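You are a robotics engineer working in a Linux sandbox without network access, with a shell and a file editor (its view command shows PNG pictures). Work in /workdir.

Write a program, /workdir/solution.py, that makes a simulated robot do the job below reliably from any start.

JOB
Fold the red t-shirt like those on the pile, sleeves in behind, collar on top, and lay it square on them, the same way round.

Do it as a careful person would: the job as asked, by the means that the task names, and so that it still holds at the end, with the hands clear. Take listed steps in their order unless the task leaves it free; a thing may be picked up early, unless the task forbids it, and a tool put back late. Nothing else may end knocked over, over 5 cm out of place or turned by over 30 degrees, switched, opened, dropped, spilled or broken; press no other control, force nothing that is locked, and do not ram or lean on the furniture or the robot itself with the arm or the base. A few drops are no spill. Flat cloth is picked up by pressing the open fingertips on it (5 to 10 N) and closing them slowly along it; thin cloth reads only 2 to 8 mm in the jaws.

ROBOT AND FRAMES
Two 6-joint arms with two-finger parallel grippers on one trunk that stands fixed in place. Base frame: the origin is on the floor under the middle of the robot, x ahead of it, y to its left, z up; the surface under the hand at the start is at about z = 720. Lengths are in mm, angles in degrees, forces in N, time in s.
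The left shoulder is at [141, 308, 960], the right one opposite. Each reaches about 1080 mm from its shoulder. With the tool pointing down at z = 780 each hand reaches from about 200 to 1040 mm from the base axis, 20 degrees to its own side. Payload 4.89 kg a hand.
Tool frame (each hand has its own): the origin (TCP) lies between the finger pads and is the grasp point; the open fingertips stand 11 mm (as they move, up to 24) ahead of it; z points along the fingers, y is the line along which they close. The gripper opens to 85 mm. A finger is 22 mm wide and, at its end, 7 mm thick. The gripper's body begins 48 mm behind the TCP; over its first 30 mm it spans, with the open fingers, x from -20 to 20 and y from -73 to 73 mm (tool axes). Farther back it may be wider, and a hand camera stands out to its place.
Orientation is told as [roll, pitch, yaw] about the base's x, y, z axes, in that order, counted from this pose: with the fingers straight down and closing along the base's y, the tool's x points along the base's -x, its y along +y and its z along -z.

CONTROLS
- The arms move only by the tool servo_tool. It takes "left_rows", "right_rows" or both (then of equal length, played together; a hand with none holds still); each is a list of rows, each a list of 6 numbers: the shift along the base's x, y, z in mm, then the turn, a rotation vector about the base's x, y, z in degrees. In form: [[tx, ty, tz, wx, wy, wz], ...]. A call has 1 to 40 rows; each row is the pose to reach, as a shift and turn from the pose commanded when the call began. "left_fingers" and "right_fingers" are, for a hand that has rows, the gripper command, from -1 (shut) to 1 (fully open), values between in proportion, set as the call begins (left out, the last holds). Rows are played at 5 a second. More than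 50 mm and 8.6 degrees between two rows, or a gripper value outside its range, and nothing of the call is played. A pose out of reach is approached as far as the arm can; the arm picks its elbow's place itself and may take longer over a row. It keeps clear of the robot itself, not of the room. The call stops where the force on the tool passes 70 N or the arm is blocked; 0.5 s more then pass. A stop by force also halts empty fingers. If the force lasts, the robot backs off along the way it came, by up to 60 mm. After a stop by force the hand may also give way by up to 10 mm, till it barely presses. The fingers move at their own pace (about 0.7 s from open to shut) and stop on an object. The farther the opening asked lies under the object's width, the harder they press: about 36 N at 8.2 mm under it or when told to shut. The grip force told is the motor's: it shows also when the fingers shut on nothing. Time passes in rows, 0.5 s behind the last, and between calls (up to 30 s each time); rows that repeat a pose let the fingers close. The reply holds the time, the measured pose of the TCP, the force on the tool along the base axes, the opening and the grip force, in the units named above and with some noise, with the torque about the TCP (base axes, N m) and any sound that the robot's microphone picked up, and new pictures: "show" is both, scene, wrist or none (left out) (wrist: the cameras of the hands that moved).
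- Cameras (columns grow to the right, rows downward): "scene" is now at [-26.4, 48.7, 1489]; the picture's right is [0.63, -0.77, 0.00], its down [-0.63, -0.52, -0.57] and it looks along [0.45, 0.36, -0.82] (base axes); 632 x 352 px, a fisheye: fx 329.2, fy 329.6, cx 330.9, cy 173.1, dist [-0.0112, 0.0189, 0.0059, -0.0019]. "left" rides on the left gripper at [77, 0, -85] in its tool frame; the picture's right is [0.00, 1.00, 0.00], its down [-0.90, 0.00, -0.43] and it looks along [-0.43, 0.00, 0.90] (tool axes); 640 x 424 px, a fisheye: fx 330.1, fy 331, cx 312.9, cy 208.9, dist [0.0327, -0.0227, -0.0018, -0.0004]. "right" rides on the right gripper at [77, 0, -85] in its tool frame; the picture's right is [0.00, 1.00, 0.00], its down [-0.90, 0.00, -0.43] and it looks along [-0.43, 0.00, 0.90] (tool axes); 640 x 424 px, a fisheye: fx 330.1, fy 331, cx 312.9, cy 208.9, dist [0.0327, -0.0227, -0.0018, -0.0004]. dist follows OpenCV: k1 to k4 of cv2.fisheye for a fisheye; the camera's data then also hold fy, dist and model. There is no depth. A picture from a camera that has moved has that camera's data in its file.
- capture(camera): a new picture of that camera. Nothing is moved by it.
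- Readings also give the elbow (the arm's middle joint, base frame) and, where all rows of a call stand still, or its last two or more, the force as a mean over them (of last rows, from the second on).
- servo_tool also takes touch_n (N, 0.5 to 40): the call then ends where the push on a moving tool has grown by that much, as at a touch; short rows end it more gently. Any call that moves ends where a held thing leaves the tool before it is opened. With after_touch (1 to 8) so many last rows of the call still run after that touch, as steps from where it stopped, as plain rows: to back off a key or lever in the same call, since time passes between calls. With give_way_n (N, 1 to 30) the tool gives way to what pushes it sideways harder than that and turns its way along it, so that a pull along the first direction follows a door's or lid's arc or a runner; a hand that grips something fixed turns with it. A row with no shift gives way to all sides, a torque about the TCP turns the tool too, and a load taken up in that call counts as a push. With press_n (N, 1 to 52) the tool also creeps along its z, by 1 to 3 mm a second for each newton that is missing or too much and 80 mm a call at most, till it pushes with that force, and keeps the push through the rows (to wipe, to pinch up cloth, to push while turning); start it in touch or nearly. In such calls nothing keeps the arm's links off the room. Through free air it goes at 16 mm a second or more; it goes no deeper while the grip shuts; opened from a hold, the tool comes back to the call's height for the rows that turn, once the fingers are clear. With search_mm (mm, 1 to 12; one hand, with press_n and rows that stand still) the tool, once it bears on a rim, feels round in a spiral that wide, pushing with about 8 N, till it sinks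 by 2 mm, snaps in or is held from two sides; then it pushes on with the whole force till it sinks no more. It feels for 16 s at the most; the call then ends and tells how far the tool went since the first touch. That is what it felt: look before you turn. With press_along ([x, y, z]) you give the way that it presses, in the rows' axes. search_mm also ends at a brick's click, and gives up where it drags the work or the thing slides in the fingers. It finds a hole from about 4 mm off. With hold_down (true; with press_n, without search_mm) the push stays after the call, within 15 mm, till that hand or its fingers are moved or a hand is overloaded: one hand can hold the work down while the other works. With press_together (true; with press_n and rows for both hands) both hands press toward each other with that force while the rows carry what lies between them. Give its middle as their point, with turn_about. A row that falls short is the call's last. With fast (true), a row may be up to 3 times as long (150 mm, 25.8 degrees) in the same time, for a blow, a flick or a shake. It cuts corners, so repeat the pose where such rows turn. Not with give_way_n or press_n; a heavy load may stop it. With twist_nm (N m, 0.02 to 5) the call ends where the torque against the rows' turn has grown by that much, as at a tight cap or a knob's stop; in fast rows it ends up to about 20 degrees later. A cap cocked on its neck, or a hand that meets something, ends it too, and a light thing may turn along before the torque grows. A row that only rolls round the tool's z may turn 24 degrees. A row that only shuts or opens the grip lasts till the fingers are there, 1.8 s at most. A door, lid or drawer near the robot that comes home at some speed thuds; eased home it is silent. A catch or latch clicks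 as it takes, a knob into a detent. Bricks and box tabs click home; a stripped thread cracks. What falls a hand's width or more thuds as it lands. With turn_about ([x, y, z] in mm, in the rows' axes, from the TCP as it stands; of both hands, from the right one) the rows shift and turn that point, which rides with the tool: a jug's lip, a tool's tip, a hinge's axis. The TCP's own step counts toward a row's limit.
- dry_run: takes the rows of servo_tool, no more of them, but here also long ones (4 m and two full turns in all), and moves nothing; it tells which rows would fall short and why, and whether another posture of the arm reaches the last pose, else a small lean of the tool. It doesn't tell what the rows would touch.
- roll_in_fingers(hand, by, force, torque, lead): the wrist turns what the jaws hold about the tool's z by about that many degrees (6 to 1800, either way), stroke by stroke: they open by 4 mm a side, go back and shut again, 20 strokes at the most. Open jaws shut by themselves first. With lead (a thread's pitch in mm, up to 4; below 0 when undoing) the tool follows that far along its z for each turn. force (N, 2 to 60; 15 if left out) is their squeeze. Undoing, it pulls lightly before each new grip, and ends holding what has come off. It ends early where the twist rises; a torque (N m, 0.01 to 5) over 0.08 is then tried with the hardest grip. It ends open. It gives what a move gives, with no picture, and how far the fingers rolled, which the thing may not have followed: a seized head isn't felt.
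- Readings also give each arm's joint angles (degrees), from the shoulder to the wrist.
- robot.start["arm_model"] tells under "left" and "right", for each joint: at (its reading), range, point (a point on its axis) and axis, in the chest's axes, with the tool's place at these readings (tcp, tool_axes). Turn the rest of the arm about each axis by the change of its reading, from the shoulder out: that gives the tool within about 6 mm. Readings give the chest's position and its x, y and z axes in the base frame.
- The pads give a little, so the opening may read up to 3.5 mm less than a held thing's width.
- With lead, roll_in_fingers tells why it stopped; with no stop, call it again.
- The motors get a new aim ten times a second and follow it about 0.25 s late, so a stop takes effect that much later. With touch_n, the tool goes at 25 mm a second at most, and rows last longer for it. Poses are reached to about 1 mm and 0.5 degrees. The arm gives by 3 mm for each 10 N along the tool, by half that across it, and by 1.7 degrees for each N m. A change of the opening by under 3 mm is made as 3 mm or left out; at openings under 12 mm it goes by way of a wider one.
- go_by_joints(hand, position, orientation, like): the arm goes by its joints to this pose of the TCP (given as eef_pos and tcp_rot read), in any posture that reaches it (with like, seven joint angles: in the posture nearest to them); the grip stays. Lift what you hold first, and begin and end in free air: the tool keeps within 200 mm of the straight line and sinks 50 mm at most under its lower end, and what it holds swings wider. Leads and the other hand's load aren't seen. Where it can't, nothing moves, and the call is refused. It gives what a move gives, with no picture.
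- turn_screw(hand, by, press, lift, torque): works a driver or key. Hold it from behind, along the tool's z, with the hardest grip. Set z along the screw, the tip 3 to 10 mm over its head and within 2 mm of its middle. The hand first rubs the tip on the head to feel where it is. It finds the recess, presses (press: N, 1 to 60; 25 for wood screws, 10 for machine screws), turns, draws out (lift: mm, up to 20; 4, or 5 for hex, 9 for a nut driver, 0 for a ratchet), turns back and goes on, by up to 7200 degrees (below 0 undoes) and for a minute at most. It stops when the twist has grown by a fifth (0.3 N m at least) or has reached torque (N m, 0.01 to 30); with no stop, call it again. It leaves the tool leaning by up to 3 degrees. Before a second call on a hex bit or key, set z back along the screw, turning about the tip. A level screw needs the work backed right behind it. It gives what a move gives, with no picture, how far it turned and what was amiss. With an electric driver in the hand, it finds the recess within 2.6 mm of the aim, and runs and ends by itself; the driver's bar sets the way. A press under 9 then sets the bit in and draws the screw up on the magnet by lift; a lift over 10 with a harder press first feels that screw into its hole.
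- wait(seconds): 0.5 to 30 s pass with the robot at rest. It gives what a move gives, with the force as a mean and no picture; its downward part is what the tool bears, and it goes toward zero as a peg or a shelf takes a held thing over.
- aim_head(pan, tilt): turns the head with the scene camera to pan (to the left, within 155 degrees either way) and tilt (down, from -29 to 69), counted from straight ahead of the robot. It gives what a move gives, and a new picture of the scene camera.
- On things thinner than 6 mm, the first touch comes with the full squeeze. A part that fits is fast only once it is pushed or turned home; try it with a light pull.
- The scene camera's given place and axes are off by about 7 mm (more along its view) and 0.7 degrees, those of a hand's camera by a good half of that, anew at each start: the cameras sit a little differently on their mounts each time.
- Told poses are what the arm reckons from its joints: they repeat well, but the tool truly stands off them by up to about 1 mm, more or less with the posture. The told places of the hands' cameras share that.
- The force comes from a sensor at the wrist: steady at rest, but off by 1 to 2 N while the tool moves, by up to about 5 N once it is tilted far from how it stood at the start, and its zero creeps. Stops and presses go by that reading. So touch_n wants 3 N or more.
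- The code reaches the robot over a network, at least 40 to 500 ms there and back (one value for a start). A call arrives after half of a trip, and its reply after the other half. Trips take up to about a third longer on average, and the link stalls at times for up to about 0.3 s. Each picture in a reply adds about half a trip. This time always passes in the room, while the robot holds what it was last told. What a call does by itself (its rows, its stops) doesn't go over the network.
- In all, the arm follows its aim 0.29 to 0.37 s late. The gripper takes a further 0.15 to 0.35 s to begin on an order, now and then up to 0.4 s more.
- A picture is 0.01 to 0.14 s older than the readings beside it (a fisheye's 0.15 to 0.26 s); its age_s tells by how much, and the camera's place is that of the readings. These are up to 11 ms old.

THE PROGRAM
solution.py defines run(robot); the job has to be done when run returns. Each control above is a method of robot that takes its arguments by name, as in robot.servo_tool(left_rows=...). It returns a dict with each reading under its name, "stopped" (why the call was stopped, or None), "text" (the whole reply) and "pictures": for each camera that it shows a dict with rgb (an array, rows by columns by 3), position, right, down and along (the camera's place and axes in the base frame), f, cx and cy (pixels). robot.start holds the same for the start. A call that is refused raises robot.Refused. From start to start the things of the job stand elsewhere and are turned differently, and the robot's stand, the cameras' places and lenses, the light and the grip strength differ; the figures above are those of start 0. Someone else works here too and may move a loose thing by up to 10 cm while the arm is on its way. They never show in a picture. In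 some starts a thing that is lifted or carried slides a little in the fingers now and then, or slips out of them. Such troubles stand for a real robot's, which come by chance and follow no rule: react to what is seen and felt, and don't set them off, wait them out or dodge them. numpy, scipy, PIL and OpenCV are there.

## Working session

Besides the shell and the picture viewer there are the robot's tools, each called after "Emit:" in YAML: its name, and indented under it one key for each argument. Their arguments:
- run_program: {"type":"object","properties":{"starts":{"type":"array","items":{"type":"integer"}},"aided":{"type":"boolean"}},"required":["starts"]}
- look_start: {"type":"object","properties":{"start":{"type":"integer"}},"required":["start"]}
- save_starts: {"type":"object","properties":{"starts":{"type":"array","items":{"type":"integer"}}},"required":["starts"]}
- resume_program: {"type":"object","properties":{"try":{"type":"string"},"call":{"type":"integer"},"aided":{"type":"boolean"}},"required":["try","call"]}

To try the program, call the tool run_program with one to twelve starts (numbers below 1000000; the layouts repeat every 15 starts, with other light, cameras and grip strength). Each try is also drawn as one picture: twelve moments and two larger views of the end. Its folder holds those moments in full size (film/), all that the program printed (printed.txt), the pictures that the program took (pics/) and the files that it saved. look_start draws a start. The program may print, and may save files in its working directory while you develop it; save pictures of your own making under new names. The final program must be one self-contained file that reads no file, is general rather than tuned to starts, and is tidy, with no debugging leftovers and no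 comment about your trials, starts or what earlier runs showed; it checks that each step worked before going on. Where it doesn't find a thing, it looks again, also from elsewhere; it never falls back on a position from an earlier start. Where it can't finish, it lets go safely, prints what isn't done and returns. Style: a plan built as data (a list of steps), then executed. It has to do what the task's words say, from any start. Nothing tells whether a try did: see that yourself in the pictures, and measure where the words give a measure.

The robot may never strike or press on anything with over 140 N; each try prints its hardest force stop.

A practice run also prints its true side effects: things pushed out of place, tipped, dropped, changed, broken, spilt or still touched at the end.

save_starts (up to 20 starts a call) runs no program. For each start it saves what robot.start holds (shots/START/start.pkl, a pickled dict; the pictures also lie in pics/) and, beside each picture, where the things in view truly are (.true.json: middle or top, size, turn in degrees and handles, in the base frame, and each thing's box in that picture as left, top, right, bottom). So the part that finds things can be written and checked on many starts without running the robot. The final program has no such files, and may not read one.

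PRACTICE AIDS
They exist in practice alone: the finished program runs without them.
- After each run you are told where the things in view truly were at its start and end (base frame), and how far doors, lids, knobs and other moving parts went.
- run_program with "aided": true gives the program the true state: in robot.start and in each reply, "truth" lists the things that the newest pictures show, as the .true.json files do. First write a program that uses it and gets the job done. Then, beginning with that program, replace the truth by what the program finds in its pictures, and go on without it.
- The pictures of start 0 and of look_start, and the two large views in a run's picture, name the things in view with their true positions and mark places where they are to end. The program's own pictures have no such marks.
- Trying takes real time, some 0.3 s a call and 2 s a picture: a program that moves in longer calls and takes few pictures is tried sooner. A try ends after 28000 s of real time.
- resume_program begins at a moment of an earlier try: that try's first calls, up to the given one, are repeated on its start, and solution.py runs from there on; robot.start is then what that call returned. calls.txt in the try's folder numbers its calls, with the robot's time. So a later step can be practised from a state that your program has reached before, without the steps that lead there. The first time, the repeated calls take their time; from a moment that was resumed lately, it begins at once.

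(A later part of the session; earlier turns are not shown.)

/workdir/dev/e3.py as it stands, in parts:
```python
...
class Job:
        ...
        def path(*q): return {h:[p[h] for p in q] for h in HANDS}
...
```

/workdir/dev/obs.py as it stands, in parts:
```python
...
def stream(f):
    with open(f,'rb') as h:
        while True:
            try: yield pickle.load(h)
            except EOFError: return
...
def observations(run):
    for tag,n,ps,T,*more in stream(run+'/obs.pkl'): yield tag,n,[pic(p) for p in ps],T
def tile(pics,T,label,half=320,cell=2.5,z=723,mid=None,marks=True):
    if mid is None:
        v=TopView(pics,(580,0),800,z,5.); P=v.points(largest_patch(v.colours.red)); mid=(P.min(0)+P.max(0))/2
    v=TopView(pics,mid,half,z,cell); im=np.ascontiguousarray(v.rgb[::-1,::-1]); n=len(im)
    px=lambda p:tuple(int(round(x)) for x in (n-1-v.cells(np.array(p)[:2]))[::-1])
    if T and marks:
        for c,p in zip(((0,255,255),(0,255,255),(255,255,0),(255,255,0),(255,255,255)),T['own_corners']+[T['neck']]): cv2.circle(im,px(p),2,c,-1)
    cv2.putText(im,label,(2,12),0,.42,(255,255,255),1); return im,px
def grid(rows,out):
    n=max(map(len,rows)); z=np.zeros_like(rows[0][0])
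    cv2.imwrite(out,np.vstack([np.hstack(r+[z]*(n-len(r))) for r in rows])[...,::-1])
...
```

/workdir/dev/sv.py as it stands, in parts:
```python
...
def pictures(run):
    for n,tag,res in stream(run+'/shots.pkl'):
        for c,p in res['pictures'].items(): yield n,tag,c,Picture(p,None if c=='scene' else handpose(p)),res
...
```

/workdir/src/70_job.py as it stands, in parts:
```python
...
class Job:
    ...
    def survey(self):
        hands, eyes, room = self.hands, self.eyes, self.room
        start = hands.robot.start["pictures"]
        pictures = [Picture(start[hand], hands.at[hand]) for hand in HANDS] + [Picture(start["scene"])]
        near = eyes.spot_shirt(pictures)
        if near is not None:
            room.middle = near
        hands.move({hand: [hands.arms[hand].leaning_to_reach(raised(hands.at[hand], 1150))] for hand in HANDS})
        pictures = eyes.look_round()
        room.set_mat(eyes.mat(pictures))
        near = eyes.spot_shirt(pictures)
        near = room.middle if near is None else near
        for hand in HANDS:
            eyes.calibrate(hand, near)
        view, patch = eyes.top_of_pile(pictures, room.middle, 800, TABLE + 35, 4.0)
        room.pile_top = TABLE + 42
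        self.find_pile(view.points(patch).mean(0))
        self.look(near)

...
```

```bash
cd /workdir && cat > dev/seq.py <<'EOF'
import sys; sys.path.insert(0,'/workdir/dev')
from obs import *
half=float(sys.argv[2]); cell=float(sys.argv[3]); per=int(sys.argv[4]); ims=[]
for r in sys.argv[5:]:
    r,*sel=r.split(':'); row=[]
    for tag,n,ps,T in observations('runs/'+r):
        if sel and not any(tag.startswith(s) for s in sel[0].split(',')): continue
        z={'drape':775,'stack':775,'fold_across':732,'fold_side':727}.get(tag,724)
        row.append(tile(ps,T,f"{r.split('start')[1]} {tag} #{n} {T['lies_open'] if T else ''}",half,cell,z)[0])
    ims+=[row[i:i+per] for i in range(0,len(row),per)]
grid(ims,sys.argv[1])
EOF
python3 dev/seq.py view/a.png 300 1.4 4 006_start13 007_start1; grep -v CTX runs/006_start13/log.txt | cut -c1-240
```

```text
#1 [1] t=144.2 n=0 seconds=0.5 
context {'at': [648.0, 204.0, 1220.1], 'error': {'left': [-1.45121722, 0.68171159], 'right': [4.35886104, 0.02655998]}, 'mat': [591.0, 42.0, 89.86949721791152, 1196.0, 797.0], 'pile': [605.0, -297.0, 24.0, 216, 175], 'near': [776.0, 111.0],
#2 [6] t=145.5 n=0 pan=0 tilt=48 
file 1368
#3 [9] t=147.8 n=3 left=1.0 right=1.0  |l 665 223 1220.5 r -14 1 8 F -1 -0 -1 w85.2 |r 614 -82 1219.7 r 17 -7 7 F -0 0 -0 w85.2
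OBS start 5 [737. 102.] area 104704.0 print 0.0 {'centre': [776.0, 111.0, 726.0], 'top_z': 749.0, 'own_corners': [[588.0, 293.0, 722.0], [572.0, -26.0, 728.0], [848.0, -127.0, 737.0], [864.0, 333.0, 723.0]], 'lies_open': 0.7, 'neck': [773.0
hem 0.9683153538907501
>> hold_by_hem 
#6 [17] t=151.8 n=7 left=-0.06 right=-0.06  |l 608 270 811.1 r -0 0 86 F -1 -0 -1 w40.3 |r 595 -10 810.6 r -0 -0 86 F 0 -0 -0 w40.3
#9 [23] t=153.2 n=1   |l 607 269 765.3 r -0 0 86 F -1 -0 0 w40.3 |r 595 -10 765.5 r -0 -0 86 F 0 0 -0 w40.3
#10 [34] t=155.2 n=6 touch_n=6 touch |l 608 270 744.8 r -0 0 86 F -1 0 1 w40.3
#11 [47] t=157.2 n=6 touch_n=6 touch |r 595 -9 744.7 r -0 -0 86 F -0 -0 2 w40.3
#12 [90] t=162.9 n=1 left=-1.0 right=-1.0  |l 608 270 746.6 r -0 0 86 F -2 -1 4 w4.1 |r 596 -9 746.4 r -1 -1 86 F 0 1 3 w4.3
#15 [126] t=166.9 n=13   |l 806 265 1219.3 r -7 3 103 F -0 -0 -1 w4.1 |r 866 -4 1215.1 r -35 -8 106 F -0 -1 -1 w4.1
#16 [138] t=168.6 n=4 touch_n=3.5 touch |l 801 281 1219.3 r -7 4 103 F -0 -3 -1 w4.1 |r 870 -18 1214.7 r -35 -8 106 F -1 1 -2 w4.1
#17 [170] t=172.9 n=17   |l 313 141 750.9 r -0 0 103 F 0 -0 1 w4.1 |r 388 -137 750.5 r 0 0 103 F 0 0 0 w4.1
#18 [190] t=176.1 n=9 left=0.06 right=0.06  |l 275 130 840.3 r 0 0 103 F -1 -0 -1 w44.9 |r 349 -148 840.4 r 0 0 103 F 0 -0 -0 w45.6
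#19 [193] t=178.4 n=8 left=1.0 right=1.0  |l 485 152 1220.2 r -11 6 5 F -1 -0 -1 w84.7 |r 505 -54 1219.9 r 11 6 6 F 0 -0 -1 w85.2
OBS hold_by_hem 21 [524.2  46.8] area 134868.0 print 6680.0 {'centre': [536.0, 43.0, 725.0], 'top_z': 748.0, 'own_corners': [[305.0, 158.0, 722.0], [392.0, -152.0, 725.0], [713.0, -103.0, 725.0], [573.0, 230.0, 721.0]], 'lies_open': 0.88, '
hem 0.9857361113632129
>> hold_by_hem 
#22 [202] t=183.0 n=8 left=-0.06 right=-0.06  |l 317 136 811.9 r 0 -0 -77 F -1 0 -0 w40.1 |r 386 -136 810.5 r 0 0 103 F 0 -0 0 w39.6
#25 [211] t=184.5 n=1   |l 317 135 766.4 r 0 -0 -77 F -1 -0 -0 w40.1 |r 386 -137 765.1 r 0 0 103 F 0 -0 -1 w39.6
#26 [221] t=186.6 n=6 touch_n=6 touch |l 318 135 744.6 r 0 -0 -77 F -1 -0 2 w40.1
#27 [233] t=188.6 n=6 touch_n=6 touch |r 386 -137 744.9 r -0 0 103 F 0 -0 2 w39.6
#28 [257] t=191.5 n=1 left=-1.0 right=-1.0  |l 318 135 746.0 r 1 -0 -77 F -1 0 7 w4.8 |r 386 -136 746.4 r -0 0 103 F 1 -1 5 w4.1
#31 [297] t=195.9 n=12   |l 293 225 1219.7 r 0 0 -106 F -1 -1 -0 w4.3 |r 224 -37 1220.3 r 0 0 74 F 0 -0 -1 w3.6
#32 [311] t=197.6 n=4 touch_n=3.5 touch |l 297 239 1220.1 r 0 0 -106 F -2 -3 -1 w4.3 |r 219 -52 1219.6 r 0 -0 74 F 1 2 -0 w3.6
#33 [349] t=202.6 n=17   |l 788 101 750.3 r 0 0 -106 F -2 -0 0 w4.3 |r 714 -176 750.6 r 0 0 74 F 0 0 1 w3.6
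#34 [367] t=205.9 n=9 left=0.06 right=0.06  |l 827 90 839.4 r 0 0 -106 F -0 0 -1 w44.4 |r 753 -186 840.3 r 0 0 74 F 0 -1 -0 w45.1
#35 [370] t=208.4 n=8 left=1.0 right=1.0  |l 506 116 1219.9 r -11 6 1 F -0 -0 -0 w85.2 |r 511 -90 1220.2 r 11 6 2 F -1 0 -1 w85.2
OBS hold_by_hem 37 [601.8  23.8] area 135528.0 print 0.0 {'centre': [590.0, 1.0, 724.0], 'top_z': 754.0, 'own_corners': [[808.0, 114.0, 736.0], [723.0, -190.0, 735.0], [426.0, -166.0, 750.0], [527.0, 249.0, 722.0]], 'lies_open': 0.9, 'neck'
flat 0.9761264707549772 [7.64547049595664e-15, 0.2179612997769704, 0.11011648550360902, 0.044755365112162104, 0.003487609944714942, 0.016282303637594444]
>> fold_side 1 92 14 
#38 [380] t=212.2 n=8 right=-0.06 left=-0.06  |l 453 -155 811.7 r 0 0 -15 F -2 -0 1 w40.1 |r 733 -182 853.9 r 0 0 -15 F 0 0 1 w40.3
#41 [387] t=213.7 n=1   |l 454 -155 764.8 r 0 -0 -15 F -1 -0 0 w40.1 |r 733 -183 806.7 r 0 0 -15 F 1 -0 -0 w40.3
#42 [407] t=217.3 n=14 touch_n=6 touch |r 734 -182 746.8 r 0 0 -15 F 0 -0 3 w40.3
#43 [419] t=219.2 n=6 touch_n=6 touch |l 454 -156 746.0 r -0 -0 -15 F -1 -0 2 w40.1
#44 [440] t=221.6 n=1 right=-1.0 left=-1.0  |l 453 -156 747.5 r -0 -0 -15 F -1 0 4 w4.1 |r 734 -182 748.3 r 0 0 -15 F -0 -0 4 w3.6
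#47 [482] t=225.6 n=10   |l 503 30 756.0 r -25 0 -15 F 0 -0 -1 w4.1 |r 759 -91 755.9 r -25 -0 -16 F -0 -1 1 w3.1
#48 [501] t=228.5 n=8 right=0.06 left=0.06  |l 511 60 845.2 r -25 0 -15 F -1 -0 -2 w45.1 |r 766 -62 845.2 r -25 -0 -16 F 0 -0 -0 w45.6
#49 [505] t=231.5 n=7 left=1.0 right=1.0  |l 548 125 1219.3 r -11 6 2 F -1 0 -1 w85.2 |r 557 -80 1219.7 r 11 6 3 F 0 0 -0 w85.2
OBS fold_side 51 [598.8  63.8] area 100056.0 print 0.0 {'centre': [602.0, 29.0, 726.0], 'top_z': 756.0, 'own_corners': [[803.0, 117.0, 734.0], [778.0, -59.0, 736.0], [496.0, 34.0, 756.0], [540.0, 249.0, 724.0]], 'lies_open': 0.67, 'neck': [
>> fold_side -1 92 18 
#52 [515] t=236.0 n=8 right=-0.06 left=-0.06  |l 565 216 810.8 r -0 0 -15 F -0 -0 -0 w40.1 |r 801 88 812.0 r 3 -2 -15 F 1 0 0 w40.3
#55 [523] t=237.6 n=1   |l 565 216 764.7 r -0 0 -15 F -1 0 -0 w40.1 |r 801 88 765.8 r 3 -2 -15 F 0 -1 0 w40.3
#56 [535] t=239.5 n=6 touch_n=6 touch |r 801 88 748.3 r 3 -2 -15 F 1 -0 2 w40.3
#57 [549] t=241.5 n=6 touch_n=6 touch |l 565 216 745.5 r 0 0 -15 F -1 -1 1 w40.1
#58 [562] t=243.0 n=1 right=-1.0 left=-1.0  |l 566 216 746.8 r 0 0 -15 F -1 0 5 w3.1 |r 801 88 750.0 r 3 -2 -15 F 0 -0 3 w4.8
#61 [595] t=246.3 n=11   |l 510 12 761.7 r 0 0 -15 F -0 0 1 w3.1 |r 778 2 762.5 r 0 -0 -15 F 1 -0 2 w4.8
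#62 [617] t=249.3 n=8 right=0.06 left=0.06  |l 502 -16 851.5 r 0 0 -15 F -0 0 -0 w45.1 |r 770 -28 851.2 r 0 0 -15 F 1 -0 -0 w44.9
#63 [626] t=253.3 n=8 left=1.0 right=1.0  |l 539 160 1219.1 r -12 6 5 F -1 0 -1 w85.2 |r 562 -43 1219.3 r 12 6 6 F 0 0 -0 w84.7
OBS fold_side 65 [597.8   1.8] area 66224.0 print 0.0 {'centre': [598.0, 4.0, 729.0], 'top_z': 763.0, 'own_corners': [[754.0, -10.0, 756.0], [782.0, -62.0, 735.0], [497.0, 40.0, 742.0], [490.0, 10.0, 757.0]], 'lies_open': 0.45, 'neck': [408
>> fold_across 
#66 [634] t=257.6 n=11 left=-0.06  |l 790 7 810.7 r -0 0 -106 F -1 -0 0 w40.3
#67 [638] t=260.7 n=8 right=-0.06  |r 760 -107 810.7 r 0 -0 74 F 0 -0 1 w40.1
#70 [645] t=262.1 n=1   |l 790 8 764.9 r 0 0 -106 F -0 -0 0 w40.3 |r 760 -106 764.8 r 0 -0 74 F 0 -0 0 w40.1
#71 [657] t=264.0 n=6 touch_n=6 touch |r 760 -107 746.8 r 0 -0 74 F 0 -0 2 w40.1
#72 [674] t=265.9 n=6 touch_n=6 touch |l 790 8 748.4 r -0 0 -106 F -1 -1 2 w40.3
#73 [698] t=268.4 n=1 right=-1.0 left=-1.0  |l 790 8 750.3 r 0 0 -106 F -3 -0 6 w5.3 |r 761 -106 748.3 r 0 -0 74 F -1 -1 4 w7.7
#76 [747] t=273.0 n=17   |l 452 103 769.4 r 0 0 -106 F -0 -1 1 w4.8 |r 420 -11 770.0 r -0 0 74 F 0 -0 1 w7.7
#77 [769] t=275.9 n=8 right=0.06 left=0.06  |l 423 112 858.6 r 0 0 -106 F -1 -0 -0 w44.9 |r 392 -3 859.3 r -0 0 74 F 0 0 -0 w45.6
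#78 [772] t=278.7 n=10 left=1.0  |l 425 130 1218.7 r -12 6 3 F -1 0 -2 w84.7
#79 [776] t=281.0 n=8 right=1.0  |r 438 -75 1219.9 r 12 6 4 F 0 -1 -0 w85.2
OBS fold_across 81 [485.9  29.3] area 33200.0 print 1344.0 {'centre': [497.0, 34.0, 736.0], 'top_z': 768.0, 'own_corners': [[382.0, 75.0, 725.0], [386.0, 47.0, 733.0], [497.0, 39.0, 740.0], [481.0, 9.0, 743.0]], 'lies_open': 0.23, 'neck': [
packet [217.9 168.2]
#82 [783] t=283.7 n=7 left=1.0 right=1.0  |l 484 492 1218.8 r 0 0 10 F -1 -1 -1 w84.7 |r 575 -304 1129.9 r 0 6 13 F 0 -0 0 w85.2
pile [ 602.1 -302.5] [213.6 173.7] {'red t-shirt': {'name': 'red t-shirt', 'centre': [497.0, 34.0, 736.0], 'corners': [[564.0, -62.0, 749.0], [594.0, 97.0, 732.0], [432.0, 129.0, 738.0], [389.0, -14.0, 722.0]], 'top_z': 768.0, 'own_corners'
>> drape 762 True False 
drape room 16.970753854364318
#84 [788] t=286.7 n=7 right=0.41  |l 484 492 1218.5 r 0 0 10 F -1 -0 0 w84.7 |r 565 15 807.4 r 0 -0 77 F 0 -1 -0 w60.5
#86 [793] t=287.9 n=1   |r 565 14 761.7 r 0 0 77 F 1 -0 0 w60.5
#87 [809] t=289.6 n=6 touch_n=6 touch |r 566 14 749.9 r 0 0 77 F 1 -0 4 w60.5
#88 [846] t=292.7 n=1 right=-1.0  |r 565 15 753.3 r -0 -0 77 F 1 -1 12 w8.4
#90 [913] t=298.9 n=25 show=scene  |r 715 -260 992.2 r -0 -0 110 F 0 -1 -1 w7.7
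#91 [954] t=302.3 n=13 show=scene  |r 515 -335 797.6 r -28 0 110 F 1 0 2 w7.9
#92 [977] t=305.6 n=9 right=0.41  |r 472 -350 887.0 r -28 0 110 F -0 0 -1 w60.0
#93 [981] t=309.3 n=11 left=1.0 right=1.0  |l 497 -62 1218.8 r -16 -8 -26 F -1 -0 -1 w84.7 |r 511 -372 1218.5 r 11 6 -26 F 0 -1 -0 w85.2
OBS drape 95 [ 600.1 -303.5] area 31852.0 print 4976.0 {'centre': [580.0, -306.0, 780.0], 'top_z': 821.0, 'own_corners': [[675.0, -247.0, 769.0], [691.0, -279.0, 777.0], [582.0, -303.0, 770.0], [597.0, -340.0, 773.0]], 'lies_open': 0.23, 'n
#96 [989] t=312.6 n=10 left=1.0 right=1.0  |l 483 492 1218.9 r 0 0 10 F -0 0 -0 w84.7 |r 597 -303 998.2 r -0 6 12 F 0 -1 -0 w85.2
```

View /workdir/view/a.png

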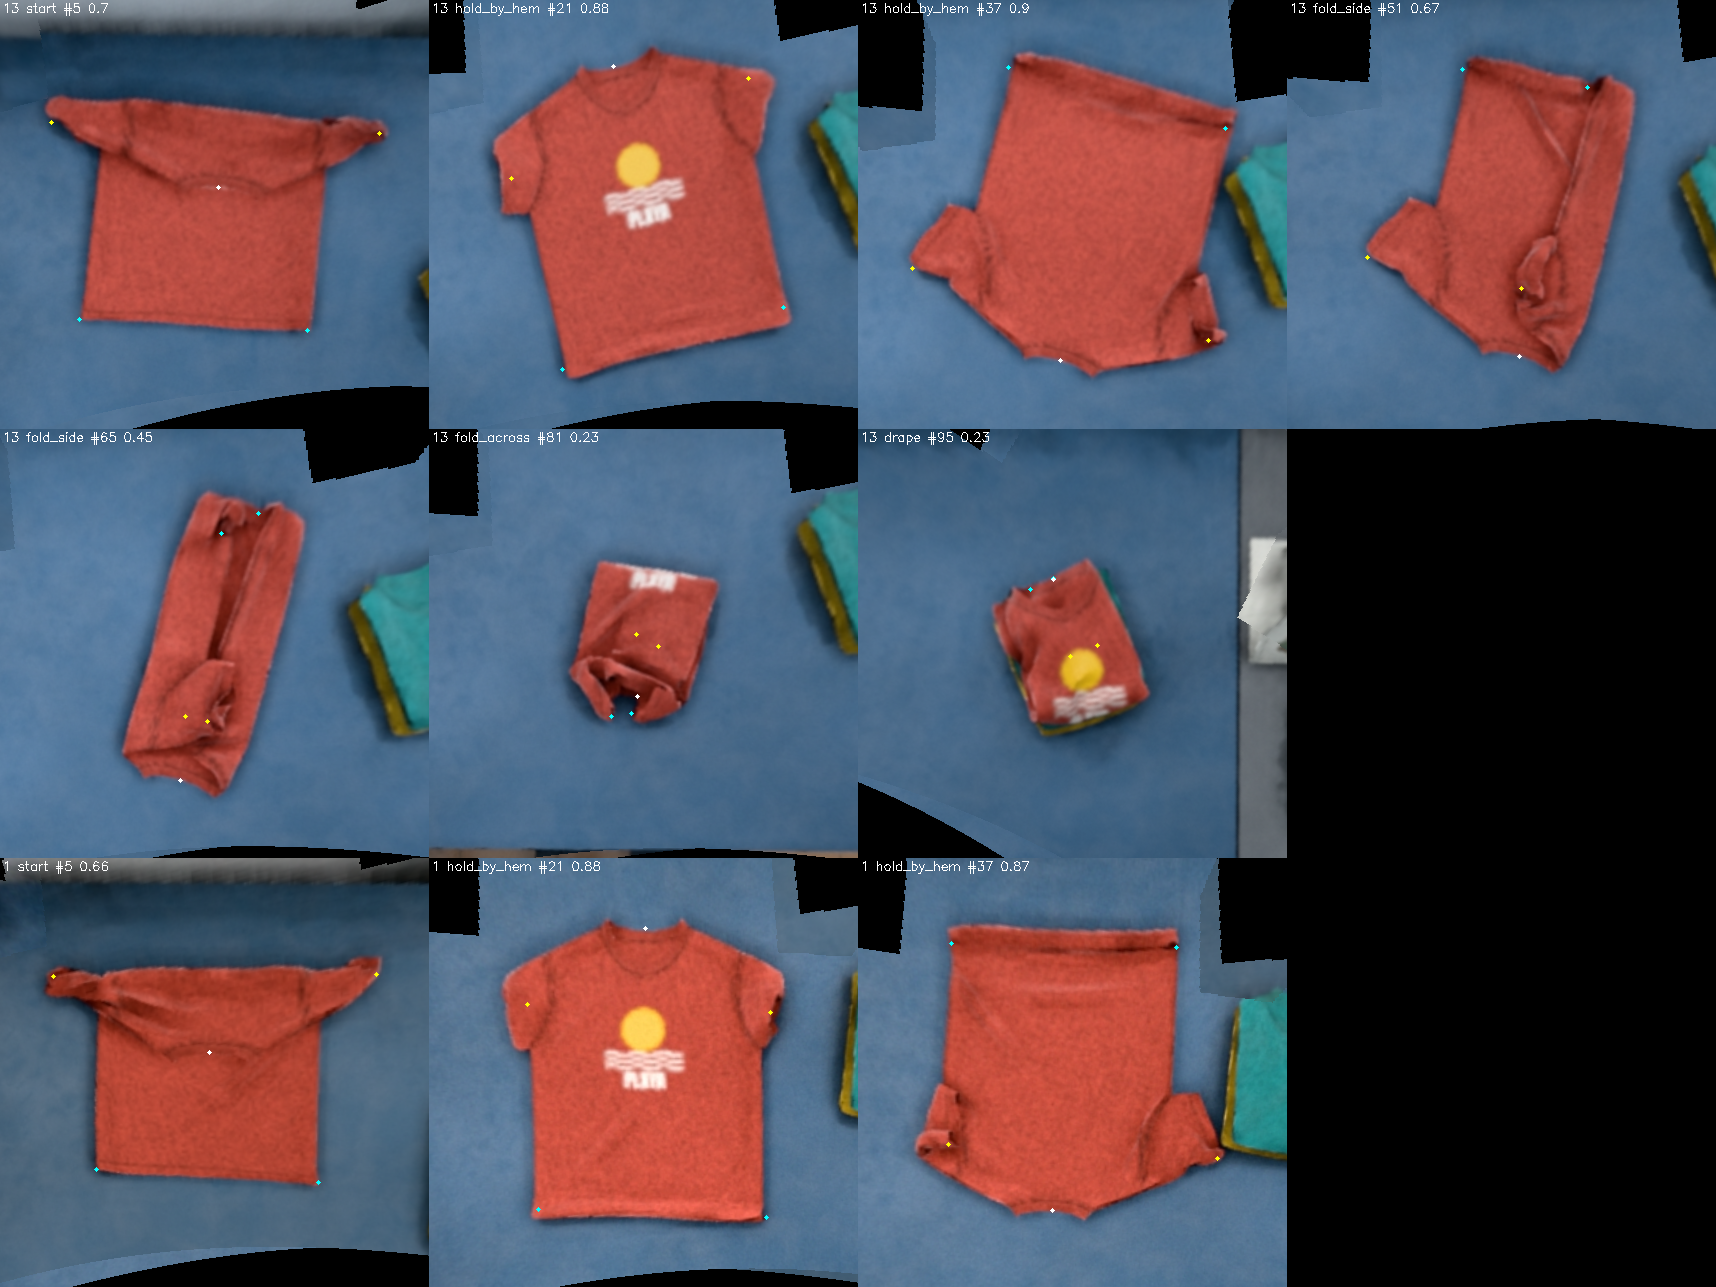

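```bash
cd /workdir && cat > dev/shots.py <<'EOF'
import sys; sys.path.insert(0,'/workdir/dev')
from obs import *
want=[int(x) for x in sys.argv[3].split(',')]; ims=[]; per=int(sys.argv[4]) if len(sys.argv)>4 else 3
got={n:res for n,tag,res in stream('runs/'+sys.argv[2]+'/shots.pkl') if n in want}
for n in want:
    for c,p in got[n]['pictures'].items():
        im=np.zeros((424,640,3),'u1'); a=p['rgb']; im[:a.shape[0],:a.shape[1]]=a; cv2.putText(im,f'{n} {c}',(3,16),0,.6,(255,255,0),2); ims.append(im)
grid([ims[i:i+per] for i in range(0,len(ims),per)],sys.argv[1])
EOF
python3 dev/shots.py view/a.png 006_start13 7,13,14,23,29,30,85,89,90,91,97; grep -v CTX runs/007_start1/log.txt | cut -c1-200 | tail -8
```

```text
>> fold_side 1 92 14 
#38 [322] t=207.6 n=8 right=-0.06  |r 764 -160 811.3 r 0 0 -2 F -0 -0 0 w40.5
#39 [326] t=210.6 n=8 left=-0.06  |l 488 -213 853.4 r 0 0 -2 F -0 -0 -0 w39.6
#42 [333] t=211.9 n=1   |l 488 -214 807.6 r 0 0 -2 F -0 0 -0 w39.6 |r 763 -160 765.5 r 0 0 -2 F 0 -0 0 w40.5
#43 [344] t=213.8 n=6 touch_n=6 touch |r 764 -160 746.4 r 1 0 -2 F -0 -0 3 w40.5
#44 [364] t=216.6 n=14 touch_n=6 touch |l 488 -214 767.6 r 0 0 -2 F 0 -0 -0 w39.6
#45 [378] t=218.3 n=1 right=-1.0 left=-1.0  |l 487 -214 768.1 r 0 0 -2 F -0 0 -0 w0.0 |r 764 -159 748.0 r 0 0 -2 F 0 -0 4 w3.5
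!! trouble in fold_side the fingers shut on nothing
```

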